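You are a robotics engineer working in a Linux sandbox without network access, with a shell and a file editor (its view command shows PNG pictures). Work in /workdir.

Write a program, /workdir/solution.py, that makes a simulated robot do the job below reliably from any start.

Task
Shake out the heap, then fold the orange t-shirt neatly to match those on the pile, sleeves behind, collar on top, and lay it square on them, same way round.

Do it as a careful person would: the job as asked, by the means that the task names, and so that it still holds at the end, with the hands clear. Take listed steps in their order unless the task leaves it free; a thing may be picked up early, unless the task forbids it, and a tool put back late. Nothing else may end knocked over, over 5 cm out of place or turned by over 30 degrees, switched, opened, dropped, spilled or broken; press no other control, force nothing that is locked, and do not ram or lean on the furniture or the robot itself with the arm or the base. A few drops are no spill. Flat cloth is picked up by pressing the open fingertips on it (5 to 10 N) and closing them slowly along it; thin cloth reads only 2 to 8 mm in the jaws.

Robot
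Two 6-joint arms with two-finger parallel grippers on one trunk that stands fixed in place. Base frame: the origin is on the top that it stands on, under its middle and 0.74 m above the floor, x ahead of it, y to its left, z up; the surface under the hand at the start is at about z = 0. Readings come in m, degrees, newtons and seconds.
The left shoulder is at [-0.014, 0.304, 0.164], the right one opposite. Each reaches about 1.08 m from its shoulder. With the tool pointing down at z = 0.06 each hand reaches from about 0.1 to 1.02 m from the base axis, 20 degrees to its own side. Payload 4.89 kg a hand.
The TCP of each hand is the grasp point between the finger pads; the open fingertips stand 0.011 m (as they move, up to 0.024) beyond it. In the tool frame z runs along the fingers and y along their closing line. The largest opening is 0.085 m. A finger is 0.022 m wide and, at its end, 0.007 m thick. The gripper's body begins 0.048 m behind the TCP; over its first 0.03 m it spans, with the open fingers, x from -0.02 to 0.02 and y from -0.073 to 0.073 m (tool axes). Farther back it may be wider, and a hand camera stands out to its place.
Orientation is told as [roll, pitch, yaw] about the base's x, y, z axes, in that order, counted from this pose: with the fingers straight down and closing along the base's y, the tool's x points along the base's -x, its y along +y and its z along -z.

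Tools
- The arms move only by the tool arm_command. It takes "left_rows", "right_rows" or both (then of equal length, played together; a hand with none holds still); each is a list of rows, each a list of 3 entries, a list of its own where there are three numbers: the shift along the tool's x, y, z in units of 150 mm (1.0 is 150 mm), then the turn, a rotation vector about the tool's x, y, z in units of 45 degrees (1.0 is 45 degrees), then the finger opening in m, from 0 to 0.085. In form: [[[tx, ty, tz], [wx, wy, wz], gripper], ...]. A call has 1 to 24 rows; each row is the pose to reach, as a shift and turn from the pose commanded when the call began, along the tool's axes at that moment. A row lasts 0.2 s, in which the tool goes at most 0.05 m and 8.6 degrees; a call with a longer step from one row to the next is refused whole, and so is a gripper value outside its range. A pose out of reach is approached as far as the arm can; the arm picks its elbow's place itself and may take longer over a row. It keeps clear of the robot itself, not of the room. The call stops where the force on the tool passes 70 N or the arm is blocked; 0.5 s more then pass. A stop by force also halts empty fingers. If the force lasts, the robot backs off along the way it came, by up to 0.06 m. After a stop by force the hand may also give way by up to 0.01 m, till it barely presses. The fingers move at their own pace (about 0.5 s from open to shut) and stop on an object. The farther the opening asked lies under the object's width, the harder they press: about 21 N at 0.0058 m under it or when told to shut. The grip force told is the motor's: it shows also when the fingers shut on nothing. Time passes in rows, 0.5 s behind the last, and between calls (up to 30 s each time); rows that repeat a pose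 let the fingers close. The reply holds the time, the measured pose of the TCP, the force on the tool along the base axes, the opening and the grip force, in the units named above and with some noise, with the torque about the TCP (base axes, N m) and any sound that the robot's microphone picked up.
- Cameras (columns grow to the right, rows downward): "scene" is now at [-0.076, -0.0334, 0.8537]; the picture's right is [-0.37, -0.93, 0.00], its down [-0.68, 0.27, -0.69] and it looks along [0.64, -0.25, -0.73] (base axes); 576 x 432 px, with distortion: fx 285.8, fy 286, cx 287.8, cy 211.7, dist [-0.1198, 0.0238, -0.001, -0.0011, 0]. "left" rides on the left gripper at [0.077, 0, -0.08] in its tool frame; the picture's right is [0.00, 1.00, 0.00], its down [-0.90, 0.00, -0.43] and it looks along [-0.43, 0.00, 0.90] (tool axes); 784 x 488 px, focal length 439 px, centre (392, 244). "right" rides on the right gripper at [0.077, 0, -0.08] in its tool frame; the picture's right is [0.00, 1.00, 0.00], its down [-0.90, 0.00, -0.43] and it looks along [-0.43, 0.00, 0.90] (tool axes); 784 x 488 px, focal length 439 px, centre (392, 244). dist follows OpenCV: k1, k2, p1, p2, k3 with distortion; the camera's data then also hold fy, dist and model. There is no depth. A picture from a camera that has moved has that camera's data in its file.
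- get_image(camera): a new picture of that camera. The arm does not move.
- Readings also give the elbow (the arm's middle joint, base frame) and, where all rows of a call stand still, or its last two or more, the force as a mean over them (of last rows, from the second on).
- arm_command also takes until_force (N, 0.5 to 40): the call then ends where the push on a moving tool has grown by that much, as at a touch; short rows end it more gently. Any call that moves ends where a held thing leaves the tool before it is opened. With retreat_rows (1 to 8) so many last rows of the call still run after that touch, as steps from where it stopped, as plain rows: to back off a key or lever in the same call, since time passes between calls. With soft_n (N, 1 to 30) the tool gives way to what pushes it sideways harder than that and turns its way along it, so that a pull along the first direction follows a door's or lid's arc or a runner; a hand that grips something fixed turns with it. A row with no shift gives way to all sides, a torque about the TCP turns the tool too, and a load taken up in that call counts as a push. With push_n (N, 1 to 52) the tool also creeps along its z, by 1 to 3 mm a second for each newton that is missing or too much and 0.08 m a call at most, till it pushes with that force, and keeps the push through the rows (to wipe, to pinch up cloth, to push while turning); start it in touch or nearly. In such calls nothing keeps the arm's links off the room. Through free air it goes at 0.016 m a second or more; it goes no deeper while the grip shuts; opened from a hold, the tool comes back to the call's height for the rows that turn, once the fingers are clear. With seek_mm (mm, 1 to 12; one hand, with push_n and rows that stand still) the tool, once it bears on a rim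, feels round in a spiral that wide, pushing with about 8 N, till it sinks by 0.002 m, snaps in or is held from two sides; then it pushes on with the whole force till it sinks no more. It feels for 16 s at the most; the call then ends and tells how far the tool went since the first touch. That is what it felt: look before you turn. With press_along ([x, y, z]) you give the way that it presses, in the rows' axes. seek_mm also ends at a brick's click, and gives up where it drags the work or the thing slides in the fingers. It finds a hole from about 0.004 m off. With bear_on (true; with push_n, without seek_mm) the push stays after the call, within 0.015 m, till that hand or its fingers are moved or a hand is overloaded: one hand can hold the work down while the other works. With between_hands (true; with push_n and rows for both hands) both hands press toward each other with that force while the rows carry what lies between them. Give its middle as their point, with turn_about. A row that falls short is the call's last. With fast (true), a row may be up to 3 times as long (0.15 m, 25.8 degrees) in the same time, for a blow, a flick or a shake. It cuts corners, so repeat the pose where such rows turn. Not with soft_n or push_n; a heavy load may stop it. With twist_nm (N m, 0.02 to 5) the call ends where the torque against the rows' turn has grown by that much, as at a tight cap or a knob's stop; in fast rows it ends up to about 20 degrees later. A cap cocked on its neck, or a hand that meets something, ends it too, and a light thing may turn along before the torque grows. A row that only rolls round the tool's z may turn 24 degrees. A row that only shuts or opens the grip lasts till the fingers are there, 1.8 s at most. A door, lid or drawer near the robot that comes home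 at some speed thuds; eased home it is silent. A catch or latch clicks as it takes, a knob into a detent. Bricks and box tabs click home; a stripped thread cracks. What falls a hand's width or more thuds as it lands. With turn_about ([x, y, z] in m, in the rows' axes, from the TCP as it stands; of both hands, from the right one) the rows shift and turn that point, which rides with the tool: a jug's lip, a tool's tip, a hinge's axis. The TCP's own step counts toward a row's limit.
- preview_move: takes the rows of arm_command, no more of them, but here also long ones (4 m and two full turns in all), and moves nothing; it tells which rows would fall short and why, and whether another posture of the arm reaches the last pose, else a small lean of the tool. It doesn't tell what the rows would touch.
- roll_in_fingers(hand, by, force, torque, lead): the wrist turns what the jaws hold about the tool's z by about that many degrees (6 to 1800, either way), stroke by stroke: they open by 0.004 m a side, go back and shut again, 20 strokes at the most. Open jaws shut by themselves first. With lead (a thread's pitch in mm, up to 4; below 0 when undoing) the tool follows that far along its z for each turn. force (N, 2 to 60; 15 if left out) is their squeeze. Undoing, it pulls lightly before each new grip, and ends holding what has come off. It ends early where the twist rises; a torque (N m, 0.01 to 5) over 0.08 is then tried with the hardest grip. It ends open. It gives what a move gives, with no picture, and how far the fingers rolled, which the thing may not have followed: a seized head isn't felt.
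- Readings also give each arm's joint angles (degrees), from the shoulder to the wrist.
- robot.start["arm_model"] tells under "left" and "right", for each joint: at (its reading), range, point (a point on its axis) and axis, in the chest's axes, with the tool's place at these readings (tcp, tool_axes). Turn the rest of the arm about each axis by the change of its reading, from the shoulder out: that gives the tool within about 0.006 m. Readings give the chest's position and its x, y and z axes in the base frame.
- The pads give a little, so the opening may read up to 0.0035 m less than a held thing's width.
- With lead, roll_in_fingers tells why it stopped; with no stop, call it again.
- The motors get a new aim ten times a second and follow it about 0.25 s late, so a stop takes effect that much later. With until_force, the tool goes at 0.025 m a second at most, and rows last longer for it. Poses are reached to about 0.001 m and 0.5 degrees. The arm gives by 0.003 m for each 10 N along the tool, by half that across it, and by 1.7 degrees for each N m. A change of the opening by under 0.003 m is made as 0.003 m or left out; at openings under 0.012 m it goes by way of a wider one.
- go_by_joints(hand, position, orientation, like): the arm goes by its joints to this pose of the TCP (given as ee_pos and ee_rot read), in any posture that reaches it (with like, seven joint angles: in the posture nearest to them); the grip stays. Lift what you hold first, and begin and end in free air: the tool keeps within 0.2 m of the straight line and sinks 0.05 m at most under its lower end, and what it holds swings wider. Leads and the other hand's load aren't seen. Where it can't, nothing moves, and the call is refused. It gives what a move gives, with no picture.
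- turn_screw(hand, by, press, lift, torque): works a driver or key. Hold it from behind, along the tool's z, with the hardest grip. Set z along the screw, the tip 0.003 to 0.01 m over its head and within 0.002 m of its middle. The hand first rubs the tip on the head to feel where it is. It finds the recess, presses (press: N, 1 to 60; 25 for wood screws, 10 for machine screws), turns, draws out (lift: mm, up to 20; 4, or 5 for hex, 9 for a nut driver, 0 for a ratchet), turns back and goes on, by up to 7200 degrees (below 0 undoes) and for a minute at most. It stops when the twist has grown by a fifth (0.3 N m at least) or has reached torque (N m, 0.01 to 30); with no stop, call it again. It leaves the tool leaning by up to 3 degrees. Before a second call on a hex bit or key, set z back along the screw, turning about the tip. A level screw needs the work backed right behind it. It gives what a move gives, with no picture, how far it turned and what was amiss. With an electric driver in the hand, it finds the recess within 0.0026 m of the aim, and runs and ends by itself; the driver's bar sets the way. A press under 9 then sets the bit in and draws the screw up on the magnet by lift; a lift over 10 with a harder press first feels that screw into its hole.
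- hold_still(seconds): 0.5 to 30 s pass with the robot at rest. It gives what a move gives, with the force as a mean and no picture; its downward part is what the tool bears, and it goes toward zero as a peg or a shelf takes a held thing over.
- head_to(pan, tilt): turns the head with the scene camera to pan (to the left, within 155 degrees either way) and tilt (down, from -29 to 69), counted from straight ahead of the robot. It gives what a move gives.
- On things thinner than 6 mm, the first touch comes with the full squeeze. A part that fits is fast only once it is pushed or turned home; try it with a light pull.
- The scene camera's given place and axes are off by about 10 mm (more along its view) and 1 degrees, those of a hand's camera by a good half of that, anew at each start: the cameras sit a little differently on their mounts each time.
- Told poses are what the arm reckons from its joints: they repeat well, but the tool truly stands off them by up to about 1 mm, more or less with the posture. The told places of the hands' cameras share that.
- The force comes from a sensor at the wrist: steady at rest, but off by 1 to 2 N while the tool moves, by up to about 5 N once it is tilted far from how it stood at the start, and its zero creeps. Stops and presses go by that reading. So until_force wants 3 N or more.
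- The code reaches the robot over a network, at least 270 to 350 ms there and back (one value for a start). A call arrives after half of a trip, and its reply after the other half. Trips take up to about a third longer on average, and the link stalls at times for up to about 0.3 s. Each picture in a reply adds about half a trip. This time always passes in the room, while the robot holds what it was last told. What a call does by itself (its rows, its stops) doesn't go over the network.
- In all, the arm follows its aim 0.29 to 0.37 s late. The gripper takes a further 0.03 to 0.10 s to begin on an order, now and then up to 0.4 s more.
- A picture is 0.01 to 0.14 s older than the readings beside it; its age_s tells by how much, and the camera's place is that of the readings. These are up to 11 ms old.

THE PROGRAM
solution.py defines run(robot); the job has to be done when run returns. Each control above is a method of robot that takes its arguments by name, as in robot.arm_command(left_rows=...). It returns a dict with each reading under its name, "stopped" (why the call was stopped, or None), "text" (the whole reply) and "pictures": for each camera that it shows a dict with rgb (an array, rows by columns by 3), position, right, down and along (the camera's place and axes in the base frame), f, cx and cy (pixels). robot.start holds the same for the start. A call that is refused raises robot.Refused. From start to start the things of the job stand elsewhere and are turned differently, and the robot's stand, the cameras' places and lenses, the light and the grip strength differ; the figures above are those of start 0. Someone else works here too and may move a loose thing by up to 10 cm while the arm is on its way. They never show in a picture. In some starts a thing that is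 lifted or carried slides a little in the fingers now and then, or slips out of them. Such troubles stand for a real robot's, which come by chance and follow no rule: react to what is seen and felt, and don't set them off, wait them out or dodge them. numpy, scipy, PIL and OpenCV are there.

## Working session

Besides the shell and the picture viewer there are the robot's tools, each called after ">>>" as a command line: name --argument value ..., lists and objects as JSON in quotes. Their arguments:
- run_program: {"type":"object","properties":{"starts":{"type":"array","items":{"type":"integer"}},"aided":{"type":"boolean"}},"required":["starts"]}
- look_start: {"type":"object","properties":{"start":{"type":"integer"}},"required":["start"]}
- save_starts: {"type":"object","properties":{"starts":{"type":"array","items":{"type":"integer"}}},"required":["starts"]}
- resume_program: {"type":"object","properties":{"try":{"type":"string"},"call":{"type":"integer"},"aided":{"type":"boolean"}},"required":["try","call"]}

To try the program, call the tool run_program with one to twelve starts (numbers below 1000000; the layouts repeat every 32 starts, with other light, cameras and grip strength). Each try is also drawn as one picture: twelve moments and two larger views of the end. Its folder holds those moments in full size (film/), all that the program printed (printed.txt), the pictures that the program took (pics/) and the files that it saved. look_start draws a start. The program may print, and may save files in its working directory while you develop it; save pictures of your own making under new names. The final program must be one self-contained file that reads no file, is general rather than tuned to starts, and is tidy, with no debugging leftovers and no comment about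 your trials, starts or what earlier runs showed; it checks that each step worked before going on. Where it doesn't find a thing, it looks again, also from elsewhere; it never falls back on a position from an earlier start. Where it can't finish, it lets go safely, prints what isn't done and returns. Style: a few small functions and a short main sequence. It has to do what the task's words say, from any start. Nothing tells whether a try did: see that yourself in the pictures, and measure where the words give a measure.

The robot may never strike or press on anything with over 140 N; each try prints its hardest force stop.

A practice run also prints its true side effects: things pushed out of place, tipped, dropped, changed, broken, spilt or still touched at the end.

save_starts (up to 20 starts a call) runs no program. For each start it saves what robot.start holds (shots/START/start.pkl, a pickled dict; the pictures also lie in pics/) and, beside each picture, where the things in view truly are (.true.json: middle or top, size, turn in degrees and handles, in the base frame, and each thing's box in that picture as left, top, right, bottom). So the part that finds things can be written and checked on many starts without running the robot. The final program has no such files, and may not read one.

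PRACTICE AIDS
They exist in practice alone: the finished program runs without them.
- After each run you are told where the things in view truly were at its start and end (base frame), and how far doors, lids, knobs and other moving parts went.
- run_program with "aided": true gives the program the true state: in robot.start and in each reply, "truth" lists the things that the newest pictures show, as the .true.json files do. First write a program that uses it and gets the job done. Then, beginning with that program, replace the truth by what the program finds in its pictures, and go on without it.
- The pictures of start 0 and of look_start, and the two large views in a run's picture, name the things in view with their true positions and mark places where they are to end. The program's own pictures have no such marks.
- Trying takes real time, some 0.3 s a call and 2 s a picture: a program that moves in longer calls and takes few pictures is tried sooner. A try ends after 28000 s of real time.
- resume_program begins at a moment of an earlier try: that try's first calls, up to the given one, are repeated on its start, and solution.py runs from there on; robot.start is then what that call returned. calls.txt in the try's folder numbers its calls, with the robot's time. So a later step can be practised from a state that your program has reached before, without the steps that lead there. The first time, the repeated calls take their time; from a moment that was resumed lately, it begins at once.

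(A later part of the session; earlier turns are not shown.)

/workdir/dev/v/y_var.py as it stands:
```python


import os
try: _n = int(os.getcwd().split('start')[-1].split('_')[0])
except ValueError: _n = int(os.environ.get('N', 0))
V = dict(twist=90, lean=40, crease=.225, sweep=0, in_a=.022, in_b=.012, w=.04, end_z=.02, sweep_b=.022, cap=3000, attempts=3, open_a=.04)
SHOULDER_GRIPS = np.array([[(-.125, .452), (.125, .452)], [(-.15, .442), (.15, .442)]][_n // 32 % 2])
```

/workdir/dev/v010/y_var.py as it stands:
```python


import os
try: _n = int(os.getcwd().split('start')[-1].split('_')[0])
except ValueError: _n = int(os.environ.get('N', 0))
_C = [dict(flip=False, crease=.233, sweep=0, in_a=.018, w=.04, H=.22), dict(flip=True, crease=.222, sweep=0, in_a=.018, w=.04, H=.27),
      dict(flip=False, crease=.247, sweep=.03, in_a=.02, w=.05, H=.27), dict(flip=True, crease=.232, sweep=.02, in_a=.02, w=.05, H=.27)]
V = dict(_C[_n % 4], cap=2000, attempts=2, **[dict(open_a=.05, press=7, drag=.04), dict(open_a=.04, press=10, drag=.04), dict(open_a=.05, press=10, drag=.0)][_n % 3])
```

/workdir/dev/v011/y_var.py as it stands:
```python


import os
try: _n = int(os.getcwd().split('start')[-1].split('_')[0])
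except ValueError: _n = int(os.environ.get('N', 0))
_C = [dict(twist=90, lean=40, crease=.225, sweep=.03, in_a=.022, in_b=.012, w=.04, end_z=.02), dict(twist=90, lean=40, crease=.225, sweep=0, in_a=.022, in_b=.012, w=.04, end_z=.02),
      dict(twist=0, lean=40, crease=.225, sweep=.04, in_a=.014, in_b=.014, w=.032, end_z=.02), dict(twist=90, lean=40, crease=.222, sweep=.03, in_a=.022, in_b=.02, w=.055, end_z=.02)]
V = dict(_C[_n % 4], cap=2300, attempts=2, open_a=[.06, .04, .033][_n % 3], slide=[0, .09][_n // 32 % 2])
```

View /tmp/m.jpg

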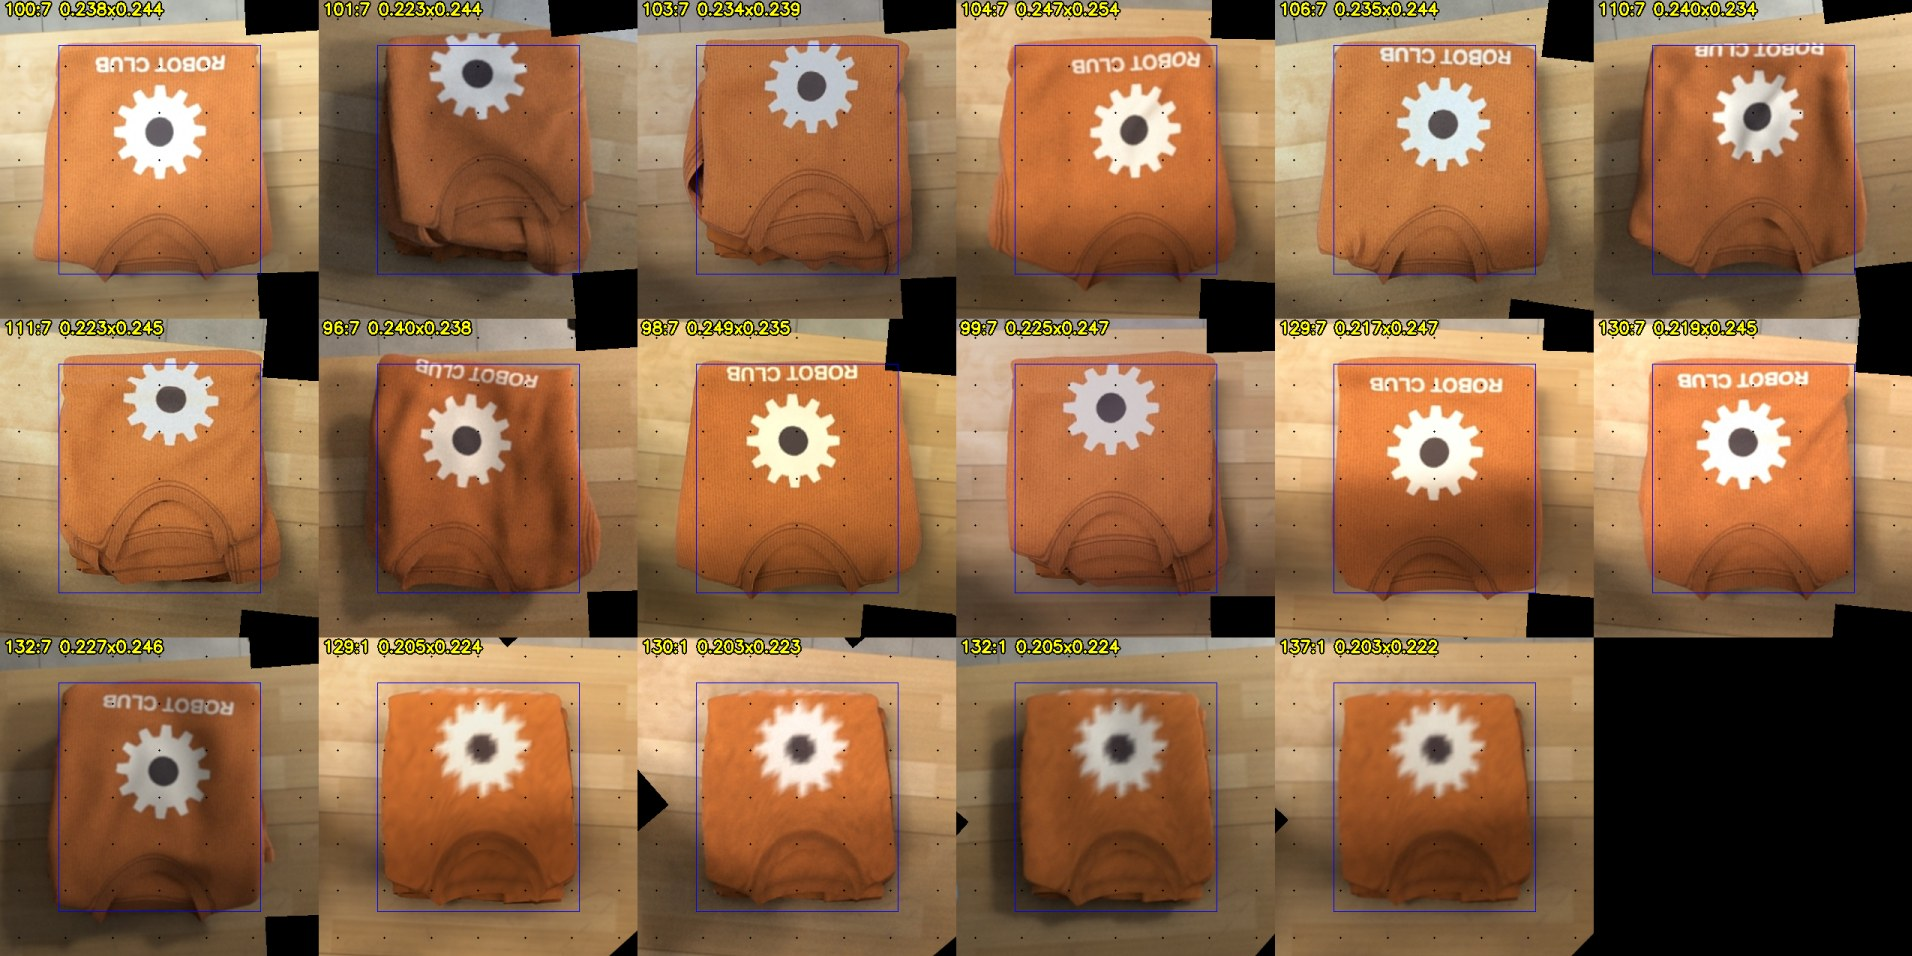

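```bash
cd /workdir; sed -n '/^def cross_tracks/,/^def turn_over/p;/^def fold_across/,/^def let_go/p' dev/v010/d_task.py; cat dev/v010/y_var.py | tail -3; for s in 010_start99 010_start101 010_start103 010_start111 011_start129 011_start130 011_start132; do echo == $s; awk '/>> fold_across/{p=1} p' runs/$s/log.txt | grep -E 'rectangle|aim|pinch|release|shut|match' | cut -c1-200; done; python3 dev/crop.py 1 4 010_{99,101,103,111}:6:.012 010_{99,101,103,111}:7:.056
```

```text
def cross_tracks(frames, grips=((-0.082, 0.462), (0.082, 0.462))):
    arc, crease = [(1, 0.004), (0.6, 0.14), (0, 0.2), (-0.6, 0.12), (-1, 0.026)], V["crease"]
    return track(frames[:, None], [[(a, crease + share * (b - crease), z, 12 * np.sign(a), 0) for a, b in grips] for share, z in arc], 0)


def packet_frames(frames):
    return np.c_[place(frames, [(0, LENGTH * (0.75 if V["flip"] else 0.25))])[:, 0], frames[:, 2]]


def pile_tracks(frames, pile, size=PACKET, inward=0.0):
    half, edge, H, way = size[0] / 2 - 0.022, size[1] / 2 - 0.016, V["H"], -1 if V["flip"] else 1
    pile = np.broadcast_to(pile, frames.shape)
    keys = [(frames, way * edge, 0.008, 0), (frames, way * (edge - 0.05), 0.13, 0), (between(frames, pile), -0.08, H, 0),
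            (pile, -0.15, H, 0), (pile, 0.02, 0.14, 25), (pile, 0.108, PILE_TOP + 0.02, 30)]
    spots = [[(inward - half, along, z, -12, tilt), (half, along, z, 12, tilt)] for _, along, z, tilt in keys]
    return track(np.stack([key[0] for key in keys], 1), spots)


def turn_over(cell, sides):
def fold_across(cell, frame):
    """Folds one end over onto the other; gives the packet's frame."""
    frame = check(cell, whole(FOLDED_SIDE, FOLDED_SIDE), frame, "the sides are not folded straight")
    seen = turned(frame[None])[0]
    spots = local(seen, cell.shirt.points)
    grips = []
    for edge, sign in zip(np.percentile(spots[abs(spots[:, 1] - 0.45) < 0.015, 0], [1, 99]), (1, -1)):
        across = edge + sign * V["in_a"]
        grips.append((across, spots[abs(spots[:, 0] - across) < 0.005, 1].max() - 0.02))
    carry(cell, cross_tracks(seen[None], grips), V["w"], 0.0024, -V["sweep"] * unit(seen[2]))
    return packet_frames(frame[None])[0]


def check_packet(shirt, near):
    if shirt is None or (shirt.emblem is None) != V["flip"]:
        raise Trouble("the wrong side of the shirt is on top")
    frame, size = shirt.rectangle(near)
    if abs(size - PACKET).max() > 0.055 or shirt.area < 0.8 * size.prod():
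        raise Trouble("the folded shirt is not square")
    return frame, size


def lay_on_pile(cell, frame):
    cell.measure_pile(cell.room.pile[:2])
    cell.shirt = cell.look_down(frame[:2], 0.012)
    frame, size = check_packet(cell.shirt, frame[2])
    carry(cell, np.vstack([pile_tracks(frame[None], cell.room.pile, size, inward) for inward in (0, 0.025, 0.05)]), 0.045, 0.004)
    stack = cell.look_down(cell.room.pile[:2], PILE_TOP + 0.012)
    stack.rectangle(cell.room.pile[2])


def let_go(cell):
_C = [dict(flip=False, crease=.233, sweep=0, in_a=.018, w=.04, H=.22), dict(flip=True, crease=.222, sweep=0, in_a=.018, w=.04, H=.27),
      dict(flip=False, crease=.247, sweep=.03, in_a=.02, w=.05, H=.27), dict(flip=True, crease=.232, sweep=.02, in_a=.02, w=.05, H=.27)]
V = dict(_C[_n % 4], cap=2000, attempts=2, **[dict(open_a=.05, press=7, drag=.04), dict(open_a=.04, press=10, drag=.04), dict(open_a=.05, press=10, drag=.0)][_n % 3])
== 010_start99
[  759  126 #47] match (0.990, [ 0.357 -0.406  0.748]) 
[  773  136 #51] aim [-0. -0.] [-0. -0.]
[  806  142 #53]   shut 7 l 12deg w0.0036 r 12deg w0.0032
[  806  142 #53] pinch  l[ 0.318 -0.338  0.004][-137.   -8.   10.] F[-2. -2.  7.] w0.0036 r[ 0.428 -0.449  0.005][ 43.   7. -10.] F[-1. -0.  6.] w0.0032
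[  888  148 #54] release l[ 0.669 -0.01   0.023][-137.   -8.    9.] F[ 0. -2. -0.] w0.0036 r[ 0.772 -0.128  0.025][43. -2. -5.] F[-0. -0.  0.] w0.0029
[  943  156 #58] rectangle ([0.252 0.177 0.781], [0.204 0.225]) 
[  956  164 #61] rectangle ([ 0.654 -0.12   0.696], [0.217 0.225]) 
[  974  175 #65] aim [ 0.004 -0.004] [ 0. -0.]
[ 1130  184 #67]   shut 7 l 12deg w0.0079 r 1deg w0.0072
[ 1130  184 #67] pinch  l[ 0.53  -0.12   0.009][-50.  -8.   9.] F[-1.  0.  7.] w0.0079 r[ 0.636 -0.248  0.008][130.  -1.   1.] F[-2. -1.  7.] w0.0072
[ 1302  192 #69] release l[0.268 0.314 0.061][-45.  16.  25.] F[ 1. -4. -1.] w0.0072 r[0.389 0.191 0.061][135.  29.  13.] F[-2.  1. -0.] w0.0072
[ 1362  203 #74] rectangle ([0.255 0.183 0.815], [0.225 0.247]) 
== 010_start101
[  796  135 #46] match (1.000, [ 0.164 -0.231  0.79 ]) 
[  811  146 #50] aim [-0. -0.] [0.008 0.004]
[  844  152 #52]   shut 10 l 16deg w0.0037 r 18deg w0.0031
[  844  152 #52] pinch  l[ 0.117 -0.16   0.004][-135.   -1.   16.] F[1. 1. 8.] w0.0037 r[ 0.244 -0.268  0.004][45. 18.  0.] F[ 1.  0. 10.] w0.0031
[  914  157 #53] release l[0.469 0.197 0.025][-135.   -9.    8.] F[0. 0. 1.] w0.0037 r[0.582 0.078 0.022][45.  9. -8.] F[-1. -0. -1.] w0.0031
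[  964  164 #57] rectangle ([0.343 0.143 2.634], [0.235 0.399]) 
[  968  167 #59] rectangle ([0.464 0.077 0.807], [0.212 0.23 ]) 
[  982  176 #63] aim [-0. -0.] [-0.     0.004]
[ 1078  182 #65]   shut 10 l 12deg w0.0056 r 12deg w0.0084
[ 1078  182 #65] pinch  l[0.334 0.064 0.009][-44.  -9.   8.] F[-0.  1.  9.] w0.0056 r[ 0.456 -0.048  0.009][136.   9.  -9.] F[ 1. -0.  9.] w0.0084
[ 1221  187 #66] release l[0.251 0.321 0.058][-35.  20.  19.] F[ 2. -2.  2.] w0.0053 r[0.388 0.225 0.055][145.  27.  18.] F[-1.  1.  1.] w0.0081
[ 1286  200 #71] rectangle ([0.27  0.19  0.923], [0.223 0.244]) 
== 010_start103
[  791  129 #47] match (0.970, [ 0.392 -0.46   0.952]) 
[  802  136 #50] aim [ 0.004 -0.   ] [-0. -0.]
[  832  141 #52]   shut 10 l 15deg w0.0036 r 12deg w0.004
[  832  141 #52] pinch  l[ 0.351 -0.408  0.005][54. -5. 14.] F[-1.  2.  8.] w0.0036 r[ 0.468 -0.485  0.005][-125.    8.   -9.] F[-0.  2. 10.] w0.004
[  907  147 #53] release l[ 0.623 -0.014  0.021][ 55. -10.   7.] F[-1.  0. -0.] w0.0036 r[ 0.738 -0.103  0.025][-126.    3.   -2.] F[-1.  0.  1.] w0.004
[  980  154 #57] rectangle ([0.264 0.191 0.727], [0.204 0.223]) 
[  985  158 #59] rectangle ([ 0.633 -0.113  0.9  ], [0.224 0.239]) 
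[ 1001  167 #63] aim [-0.    -0.004] [-0.004  0.004]
[ 1093  173 #65]   shut 10 l 12deg w0.0047 r 3deg w0.0068
[ 1093  173 #65] pinch  l[ 0.501 -0.144  0.007][-38. -10.   8.] F[-3.  1.  9.] w0.0047 r[ 0.635 -0.246  0.008][142.  -2.   2.] F[-2.  2.  9.] w0.0068
[ 1262  181 #67] release l[0.286 0.328 0.061][-49.  17.  27.] F[ 0. -1.  2.] w0.0043 r[0.405 0.194 0.061][132.  30.  11.] F[-2.  2.  1.] w0.0065
[ 1326  192 #72] rectangle ([0.272 0.194 0.71 ], [0.234 0.239]) 
== 010_start111
[  625  118 #47] match (0.940, [ 0.346 -0.422  0.727]) 
[  638  129 #51] aim [-0.    -0.004] [-0. -0.]
[  665  135 #53]   shut 7 l 13deg w0.0032 r 12deg w0.0024
[  665  135 #53] pinch  l[ 0.312 -0.362  0.003][-138.   -5.   12.] F[-0.  2.  6.] w0.0032 r[ 0.418 -0.464  0.003][ 42.   6. -10.] F[0. 0. 5.] w0.0024
[  730  140 #54] release l[ 0.672 -0.039  0.023][-138.   -8.    9.] F[-0.  0.  1.] w0.0032 r[ 0.764 -0.155  0.022][41. -2. -4.] F[-1.  0. -0.] w0.0024
[  776  148 #58] rectangle ([0.263 0.185 0.873], [0.202 0.223]) 
[  787  156 #61] rectangle ([ 0.654 -0.145  0.692], [0.216 0.239]) 
[  800  165 #65] aim [ 0.004 -0.   ] [-0.004  0.004]
[  843  170 #67]   shut 7 l 13deg w0.0076 r 4deg w0.0076
[  843  170 #67] pinch  l[ 0.525 -0.147  0.01 ][-50.  -8.  10.] F[0. 1. 6.] w0.0076 r[ 0.626 -0.273  0.009][130.  -3.   3.] F[-2.  0.  6.] w0.0076
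[  983  178 #69] release l[0.267 0.323 0.061][-40.  17.  25.] F[ 4. -1.  2.] w0.0068 r[0.399 0.213 0.061][140.  27.  16.] F[-2.  2. -0.] w0.0072
[ 1050  189 #74] rectangle ([0.274 0.191 0.925], [0.223 0.245]) 
== 011_start129
[  700  139 #49] match (1.000, [ 0.6   -0.438  2.6  ]) 
[  721  153 #53] aim [-0.004 -0.   ] [-0.004  0.004]
[  763  159 #55]   shut 10 l 39deg w0.0024 r 11deg w0.002
[  900  170 #58]   shut 10 l 39deg w0.0056 r 11deg w0.0044
[  900  170 #58] pinch  l[ 0.614 -0.369  0.009][-121.   20.   33.] F[ 2.  3. 10.] w0.0056 r[ 0.541 -0.491  0.005][59. -6. -9.] F[-1. -0. 10.] w0.0044
[  995  176 #59] release l[ 0.265 -0.149  0.015][-121.   -4.   45.] F[ 1. -2.  2.] w0.0044 r[ 0.187 -0.275  0.018][ 59. -29.  41.] F[ 3.  1. -1.] w0.0044
[ 1048  186 #63] rectangle ([0.247 0.114 0.844], [0.205 0.224]) 
[ 1058  194 #66] rectangle ([ 0.3   -0.252  2.582], [0.21  0.235]) 
[ 1073  203 #69] aim [-0.004  0.004] [-0.004  0.004]
[ 1124  209 #71]   shut 10 l 22deg w0.0064 r 7deg w0.0064
[ 1124  209 #71] pinch  l[ 0.425 -0.233  0.01 ][58. 11. 18.] F[-0.  2.  9.] w0.0064 r[ 0.339 -0.372  0.009][58.  4.  6.] F[ 0. -0.  9.] w0.0064
[ 1254  217 #73] release l[0.38  0.134 0.061][-42.  44.  14.] F[ 0.  1. -1.] w0.0056 r[0.257 0.246 0.062][-42.  20.   3.] F[ 0. -1.  2.] w0.006
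[ 1303  225 #77] rectangle ([0.251 0.114 0.844], [0.217 0.247]) 
== 011_start130
[  727  127 #45] match (0.950, [ 0.156 -0.216  0.693]) 
[  738  135 #48] aim [-0.     0.004] [-0. -0.]
[  775  140 #50]   shut 10 l 18deg w0.0028 r 21deg w0.0036
[  775  140 #50] pinch  l[ 0.112 -0.138  0.006][40.  3. 18.] F[-0.  1.  8.] w0.0028 r[ 0.218 -0.273  0.005][40. 21.  1.] F[ 2.  1. 10.] w0.0036
[  911  146 #51] release l[0.436 0.128 0.016][40. 23. 35.] F[1. 0. 5.] w0.0028 r[ 0.545 -0.003  0.017][39. 39. 16.] F[-0.  0.  6.] w0.0036
[  993  156 #55] rectangle ([0.256 0.18  0.883], [0.204 0.222]) 
[  997  159 #57] rectangle ([0.441 0.022 0.693], [0.211 0.226]) 
[ 1009  168 #61] aim [ 0.004 -0.004] [-0. -0.]
[ 1116  177 #63]   shut 10 l 12deg w0.0076 r 12deg w0.0069
[ 1116  177 #63] pinch  l[0.317 0.019 0.009][-50.  -8.   9.] F[-2.  0. 10.] w0.0076 r[ 0.421 -0.103  0.009][129.   7. -10.] F[-0. -1.  9.] w0.0069
[ 1206  182 #64] release l[0.26  0.314 0.059][-39.  18.  23.] F[ 1. -1.  1.] w0.0071 r[0.386 0.208 0.056][141.  29.  16.] F[-1.  1.  1.] w0.006
[ 1263  195 #69] rectangle ([0.253 0.187 0.883], [0.219 0.245]) 
== 011_start132
[  606  123 #48] match (0.920, [ 0.56  -0.45   1.603]) 
[  622  134 #51] aim [-0. -0.] [ 0.004 -0.004]
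[  669  140 #53]   shut 10 l 41deg w0.0022 r 2deg w0.0044
[  751  147 #56]   shut 10 l 41deg w0.0037
[  751  147 #56] pinch  l[ 0.506 -0.437  0.01 ][  2. -41.  -1.] F[-4.  0.  8.] w0.0037 r[ 0.637 -0.43   0.004][ 2. -1. -0.] F[-2.  1. 10.] w0.0044
[  855  152 #57] release l[ 0.485 -0.011  0.014][  2. -25.  40.] F[-1. -1.  1.] w0.0037 r[ 0.619 -0.02   0.015][ 2. 24. 37.] F[-1. -1.  1.] w0.0044
[  905  160 #61] rectangle ([0.267 0.187 0.727], [0.205 0.225]) 
[  912  164 #63] rectangle ([ 0.55  -0.071  1.603], [0.212 0.237]) 
[  919  169 #66] aim [-0. -0.] [ 0. -0.]
[  975  174 #68]   shut 10 l 13deg w0.0044 r 10deg w0.0067
[  975  174 #68] pinch  l[ 0.471 -0.175  0.008][  2. -13.  -1.] F[-2.  2. 10.] w0.0044 r[ 0.638 -0.171  0.01 ][2. 9. 0.] F[0. 0. 9.] w0.0067
[ 1065  180 #69] release l[0.293 0.319 0.056][-49.  17.  27.] F[-0. -1.  0.] w0.0041 r[0.402 0.195 0.058][-48.  31.  10.] F[-1. -2.  2.] w0.0059
[ 1115  188 #73] rectangle ([0.266 0.189 0.744], [0.227 0.246]) 
```

View /tmp/m.jpg

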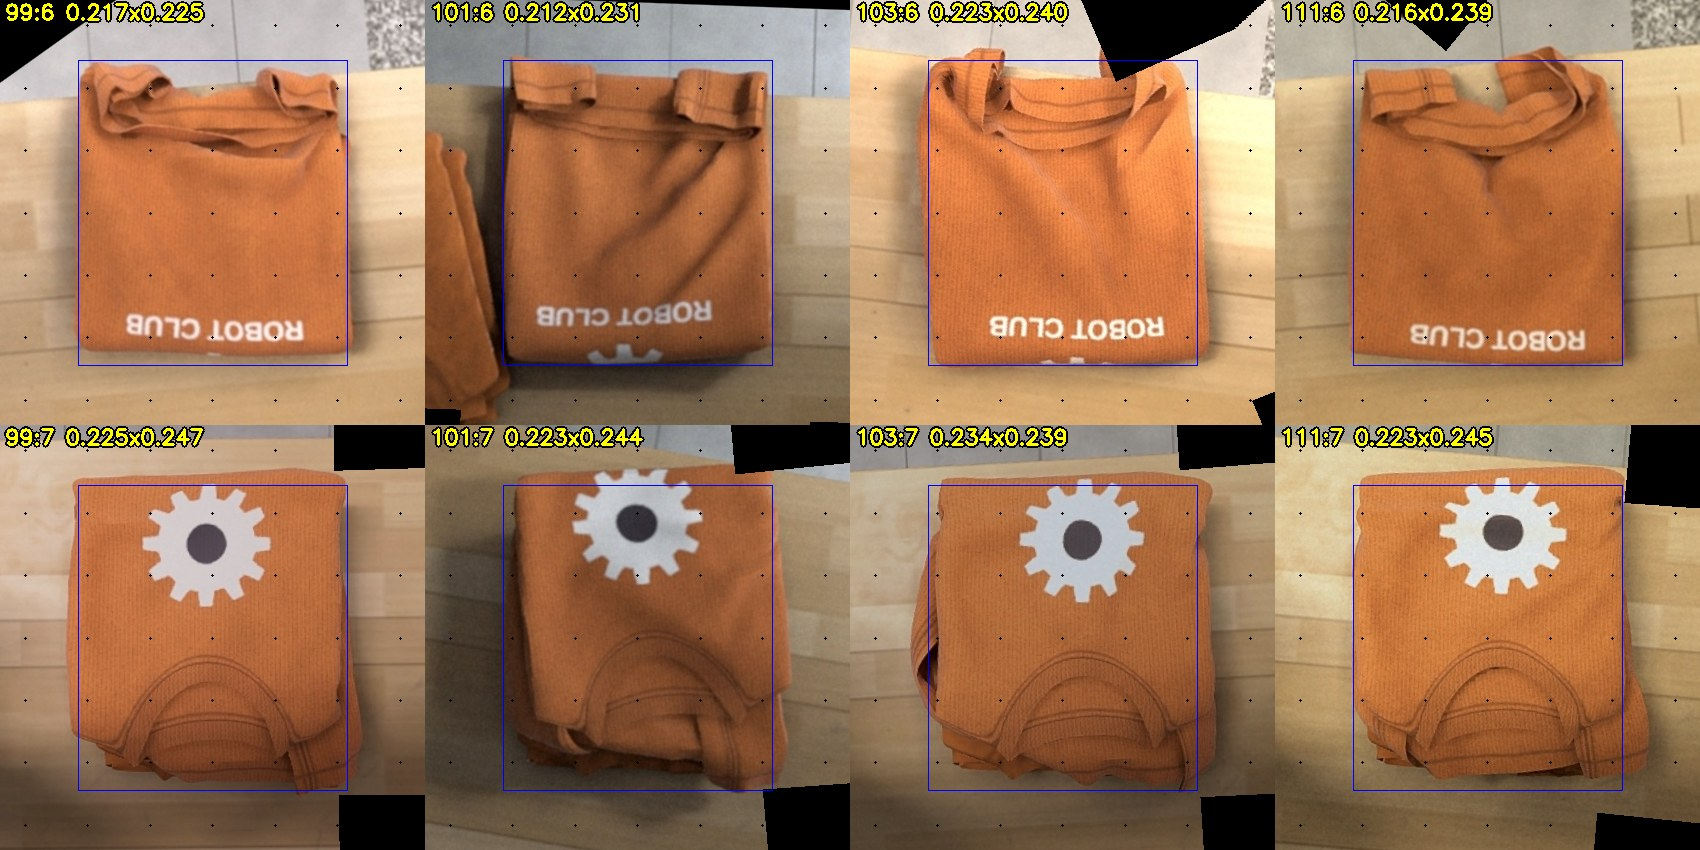

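```bash
cd /workdir; cat build.sh; wc -l dev/v/*.py; cat dev/v/a_see.py
```

```text
#!/bin/sh
cd /workdir/dev/v; cat a_see.py b_arm.py c_cell.py d_task.py y_var.py z_dev.py > /workdir/solution.py
  250 dev/v/a_see.py
  252 dev/v/b_arm.py
  241 dev/v/c_cell.py
  292 dev/v/d_task.py
    7 dev/v/y_var.py
   96 dev/v/z_dev.py
 1138 total
"""Shakes out a t-shirt, folds it like those on the pile and lays it on them."""
import itertools

import cv2
import numpy as np
from scipy import ndimage, optimize
from scipy.spatial.transform import Rotation

HANDS, BOTH, RIGHT = ("left", "right"), [0, 1], [1]
UP, RISE = np.eye(3)[2], np.eye(6)[2]
OPEN = 0.085


class Trouble(Exception):
    """A step did not work."""


class Cramped(Trouble):
    """The arms have no room for a move, so it was not begun."""


class Moved(Trouble):
    """The shirt is not where it was seen, or the fingers found nothing there."""


def unit(angle):
    return np.stack([np.cos(angle), np.sin(angle)], -1)


def heading(v):
    return np.arctan2(v[..., 1], v[..., 0])


def norm(v):
    return np.linalg.norm(v, axis=-1)


def wrap(angle):
    return (angle + np.pi) % (2 * np.pi) - np.pi


def place(frame, points):
    """Base coordinates of (across, along) points in frames (x, y, heading of 'along')."""
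    frame, points = np.asarray(frame, float)[..., None, :], np.asarray(points, float)
    return frame[..., :2] + points[..., :1] * unit(frame[..., 2] - np.pi / 2) + points[..., 1:] * unit(frame[..., 2])


def local(frame, points):
    return (points - frame[:2]) @ unit(frame[2] - np.array([np.pi / 2, 0])).T


# ---------------------------------------------------------------- pictures

CELL = 0.002
CORNER = np.array([-0.3, -1.0])
FINGER = np.array([(165, 315), (262, 315), (262, 410), (235, 488), (10, 488)])
GRID = np.stack(np.meshgrid(np.arange(700), np.arange(850)), -1) * CELL + CORNER


def sample(image, points):
    cells = np.clip(np.round((points - CORNER) / CELL).astype(int), 0, np.array(image.shape[::-1]) - 1)
    return image[cells[..., 1], cells[..., 0]]


def corrected(pic, fix):
    axes = np.array([pic["right"], pic["down"], pic["along"]])
    right, down, along = Rotation.from_rotvec(fix[3:]).as_matrix() @ axes
    return dict(pic, position=pic["position"] + fix[:3] @ axes, right=right, down=down, along=along)


def on_table(pic, pixels):
    rays = (pixels - [pic["cx"], pic["cy"]]) / pic["f"] @ np.array([pic["right"], pic["down"]]) + pic["along"]
    return (pic["position"] - rays * pic["position"][2] / rays[:, 2:])[:, :2]


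def in_picture(pic, points):
    rays = (points - pic["position"]) @ np.array([pic["right"], pic["down"], pic["along"]]).T
    return ([pic["cx"], pic["cy"]] + pic["f"] * rays[..., :2] / np.maximum(rays[..., 2:], 0.02)).astype("f4")


def tints(pic):
    """Per pixel: how red, how yellow and how bright it is."""
    log = np.log(cv2.GaussianBlur(pic["rgb"].astype("f4"), (0, 0), 1.0) + 4)
    return np.dstack([log[..., 0] - log[..., 1], log[..., 0] - log[..., 2], log[..., 0]])


def colour_cast(pics):
    """The camera's tint, read off its grey fingers."""
    return np.min([np.median(tints(pic)[400:470, np.r_[110:160, 625:675]], axis=(0, 1)) for pic in pics], axis=0) * [1, 1, 0]


def colours(pic):
    """Masks of a hand camera's picture: orange cloth, wood, white, and what is not screened off."""
    red, yellow, bright = (tints(pic) - pic["cast"]).transpose(2, 0, 1)
    free = np.ones(red.shape, "u1")
    for screen in (FINGER, FINGER * [-1, 1] + [783, 0], *pic.get("blind", [])):
        cv2.fillConvexPoly(free, cv2.convexHull(screen.astype("i4")), 0)
    free = free > 0
    warm = free & (yellow > 0.17) & (bright > 3.5)
    cloth = warm & (yellow > 0.55) & np.where(bright > 5.53, yellow - red > 0.42, red > 0.44 - np.exp(bright) / 1800)
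    return cloth, warm & ~cloth, free & ~warm & (bright > 4.3), free


def calibrate(pics):
    """How each hand camera sits on its mount, from the table's grain in pictures taken by turns."""
    sift, marks, pairs = cv2.SIFT_create(1500, contrastThreshold=0.005), [], []
    for pic in pics:
        wood = cv2.erode(colours(pic)[1].astype("u1"), np.ones((9, 9)))
        keys, codes = sift.detectAndCompute(cv2.GaussianBlur(pic["rgb"][..., 1], (0, 0), 1.0), wood)
        marks.append((np.array([key.pt for key in keys]), codes))
    for i, j in itertools.combinations([k for k, mark in enumerate(marks) if len(mark[0]) > 4], 2):
        near = norm(on_table(pics[i], marks[i][0])[:, None] - on_table(pics[j], marks[j][0])) < 0.04
        found = cv2.BFMatcher().knnMatch(marks[i][1], marks[j][1], 2, near.astype("u1"))
        good = [m[0] for m in found if len(m) == 2 and m[0].distance < min(0.7 * m[1].distance, 220)]
        pairs.append((i, j, marks[i][0][[m.queryIdx for m in good]], marks[j][0][[m.trainIdx for m in good]]))

    def misfit(x):
        fixed = [corrected(pic, x.reshape(2, 6)[k % 2]) for k, pic in enumerate(pics)]
        return np.concatenate([(on_table(fixed[i], a) - on_table(fixed[j], b)).ravel() for i, j, a, b in pairs] + [0.1 * x])
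    x = np.zeros(12)
    for scale in (0.004, 0.001):
        x = optimize.least_squares(misfit, x, loss="cauchy", f_scale=scale).x
    return x.reshape(2, 6)


def from_above(pics, height):
    """The masks on a level plane, each place taken from the picture that sees it best."""
    best, masks = np.zeros(GRID.shape[:2]), np.zeros((*GRID.shape[:2], 4), bool)
    for pic in pics:
        pixels = in_picture(pic, np.dstack([GRID, np.full(best.shape, height)]))
        seen = cv2.remap(np.dstack(colours(pic)).astype("f4"), pixels, None, cv2.INTER_LINEAR) > 0.5
        worth = seen @ [1, 1, 0.2, 0.2] / (1 + norm(GRID - pic["position"][:2]))
        masks[worth > best] = seen[worth > best]
        best = np.maximum(best, worth)
    cloth, wood, white, seen = masks.transpose(2, 0, 1)
    disc = cv2.getStructuringElement(cv2.MORPH_ELLIPSE, (51, 51))
    cloth = ndimage.binary_opening(cloth, iterations=2)
    white = white & ndimage.binary_fill_holes(cv2.morphologyEx(cloth.astype("u1"), cv2.MORPH_CLOSE, disc))
    return ndimage.binary_fill_holes(ndimage.binary_closing(cloth | white, iterations=2)), wood, white, seen


def parts(mask, least=0.004):
    labels, _ = ndimage.label(ndimage.binary_opening(mask, iterations=2))
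    areas = np.bincount(labels.ravel()) * CELL ** 2
    return [labels == k for k in np.argsort(-areas) if k and areas[k] > least]


def find_table(cloth, wood, seen):
    """A frame on the table's far right corner, with 'along' pointing over the far edge."""
    tops = parts(ndimage.binary_opening(ndimage.binary_closing(cloth | wood, iterations=3), iterations=6), 0.1)
    if not tops:
        raise Trouble("the table is not in view")
    rim = GRID[tops[0] & ~ndimage.binary_erosion(tops[0]) & ndimage.binary_erosion(seen, iterations=10)]

    def edge(angle):
        reach = rim @ unit(angle)
        counts, bins = np.histogram(reach, np.arange(GRID[tops[0]].mean(0) @ unit(angle) + 0.1, 1.5, 0.002))
        counts = np.convolve(counts, [1, 2, 3, 2, 1], "same")
        return counts.max(), bins[counts.argmax()] + 0.001
    angle = max(np.radians(np.arange(-25, 65, 0.5)), key=lambda a: edge(a)[0] + edge(a - np.pi / 2)[0])
    return np.array([*(edge(angle)[1] * unit(angle) + edge(angle - np.pi / 2)[1] * unit(angle - np.pi / 2)), angle])


class Shape:
    """The silhouette of a piece of cloth, with the middle of its round print if that shows."""

    def __init__(self, mask, white):
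        self.points, self.area = GRID[mask], mask.sum() * CELL ** 2
        self.centre = self.points.mean(0)
        self.field = CELL * (ndimage.distance_transform_edt(mask) - ndimage.distance_transform_edt(~mask))
        self.hull = cv2.convexHull(self.points.astype("f4"))[:, 0].astype(float)
        self.white = GRID[ndimage.binary_opening(white & (self.field > 0.006))]
        prints = parts(ndimage.binary_fill_holes(ndimage.binary_closing(white & mask, iterations=3)), 0.002)
        self.emblem = GRID[prints[0]].mean(0) if prints else None

    def depth(self, points):
        """How far the points lie inside the outline."""
        return ndimage.map_coordinates(self.field, np.moveaxis((points - CORNER) / CELL, -1, 0)[::-1], order=1, mode="nearest")

    def inset(self, point, depth):
        """The place nearest to the point that lies this far inside the outline."""
        inner = self.points[sample(self.field, self.points) >= min(depth, self.field.max())]
        return inner[norm(inner - point).argmin()]

    def ends(self):
        gaps = norm(self.hull[:, None] - self.hull)
        return self.hull[list(np.unravel_index(gaps.argmax(), gaps.shape))]

    def side(self):
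        """The two tips that look most like a cuff and a corner of the hem, with the armpit between, and their misfit."""
        around = np.vstack([radius * unit(np.arange(24) * np.pi / 12) for radius in (0.03, 0.05)])
        blunt = np.maximum((self.depth(self.hull[:, None] + around) > 0).mean(1) - 0.27, 0)
        gaps = -self.depth(np.linspace(self.hull[:, None], self.hull[None], 13, axis=2))
        misfit = abs(gaps - np.interp(np.linspace(0, 1, 13), [0, 0.3, 1], [0, 0.05, 0])).mean(-1) / 0.01
        misfit += abs(norm(self.hull[:, None] - self.hull) - 0.385) / 0.05 + (blunt[:, None] + blunt) / 0.15
        return self.hull[list(np.unravel_index(misfit.argmin(), misfit.shape))], misfit.min()

    def rectangle(self, near):
        """The frame and size of the rectangle that the shape fills best, headed about as given."""
        def bounds(angle):
            return np.percentile(local(np.array([0, 0, angle]), self.points[::3]), [1, 99], axis=0)
        angle = min(near + np.radians(np.arange(-45, 45)), key=lambda a: np.ptp(bounds(a), axis=0).prod())
        return np.array([*place([0, 0, angle], [bounds(angle).mean(0)])[0], angle]), np.ptp(bounds(angle), axis=0) / 0.98

    def match(self, outline, near=None, within=0.012):
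        """The share of the outline that can be laid on the shape's own, and the frame that does it."""
        headings = np.radians(np.arange(0, 360, 4)) if near is None else near + np.radians(np.arange(-60, 61, 4))
        spots = self.centre + np.stack(np.meshgrid(*[np.arange(-0.15, 0.151, 0.012)] * 2), -1).reshape(-1, 2)
        frames = np.vstack([np.c_[spots - 0.28 * unit(angle), np.full(len(spots), angle)] for angle in headings])
        normals = np.gradient(outline, axis=0)[:, ::-1] * [1, -1]
        normals *= ((within + 0.006) * np.sign(normals[:, 0] @ outline[:, 0]) / norm(normals))[:, None]
        inner, outer = (sample(self.field, place(frames, (outline + k * normals)[::2])) for k in (-1, 1))
        frame = frames[((inner > 0) & (outer < 0)).sum(1).argmax()]
        for scale in (1.6 * within, 0.5 * within):
            frame = optimize.least_squares(lambda f: self.depth(place(f, outline)), frame, loss="cauchy", f_scale=scale).x
        return np.mean(abs(self.depth(place(frame, outline))) < within), frame


# ---------------------------------------------------------------- the shirt's pattern

def dense(corners, step=0.012):
    corners = np.array(corners, float)
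    run = np.append(0, np.cumsum(norm(np.diff(corners, axis=0))))
    return np.stack([np.interp(np.arange(0, run[-1], step), run, c) for c in corners.T], -1)


def filled(points):
    """Places spread over the area that the points span."""
    hull = cv2.convexHull(np.array(points, "f4"))[:, 0]
    rim = dense([*hull, hull[0]], 0.09)
    return np.vstack([hull, rim, (rim[::2] + rim.mean(0)) / 2, rim.mean(0)])


FOLD, LENGTH, EMBLEM = 0.1, 0.49, np.array([0.0, 0.322])
OPEN_SIDE = dense([(0.06, 0), (0.182, 0), (0.182, 0.29), (0.222, 0.28), (0.28, 0.38), (0.16, 0.455), (0.058, 0.498)])
FOLDED_SIDE = dense([(0.03, 0), (FOLD, 0), (FOLD, 0.478), (0.058, 0.498)])
SHOULDER = dense([(0, 0.48), (0.03, 0.483), (0.055, 0.495), (0.07, 0.485), (0.152, 0.455)], 0.006)
SLEEVE = dense([(0.16, 0.452), (0.28, 0.378), (0.222, 0.28)])
BODY = np.vstack([dense([(0, 0), (0.182, 0), (0.182, 0.2)]), SHOULDER[-6::-2]])
CUFF, HEM = np.array([0.255, 0.368]), np.array([0.167, 0.016])
FOLD_GRIPS, PACKET = np.array([(0.106, 0.463), (0.107, 0.015)]), np.array([0.207, 0.24])


def mirror(points, side):
    return np.asarray(points) * [side, 1]


def whole(half, other, side=1):
    """The outline with the first half on this side."""
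    return np.vstack([mirror(other, -side)[::-1], mirror(half, side)])
```

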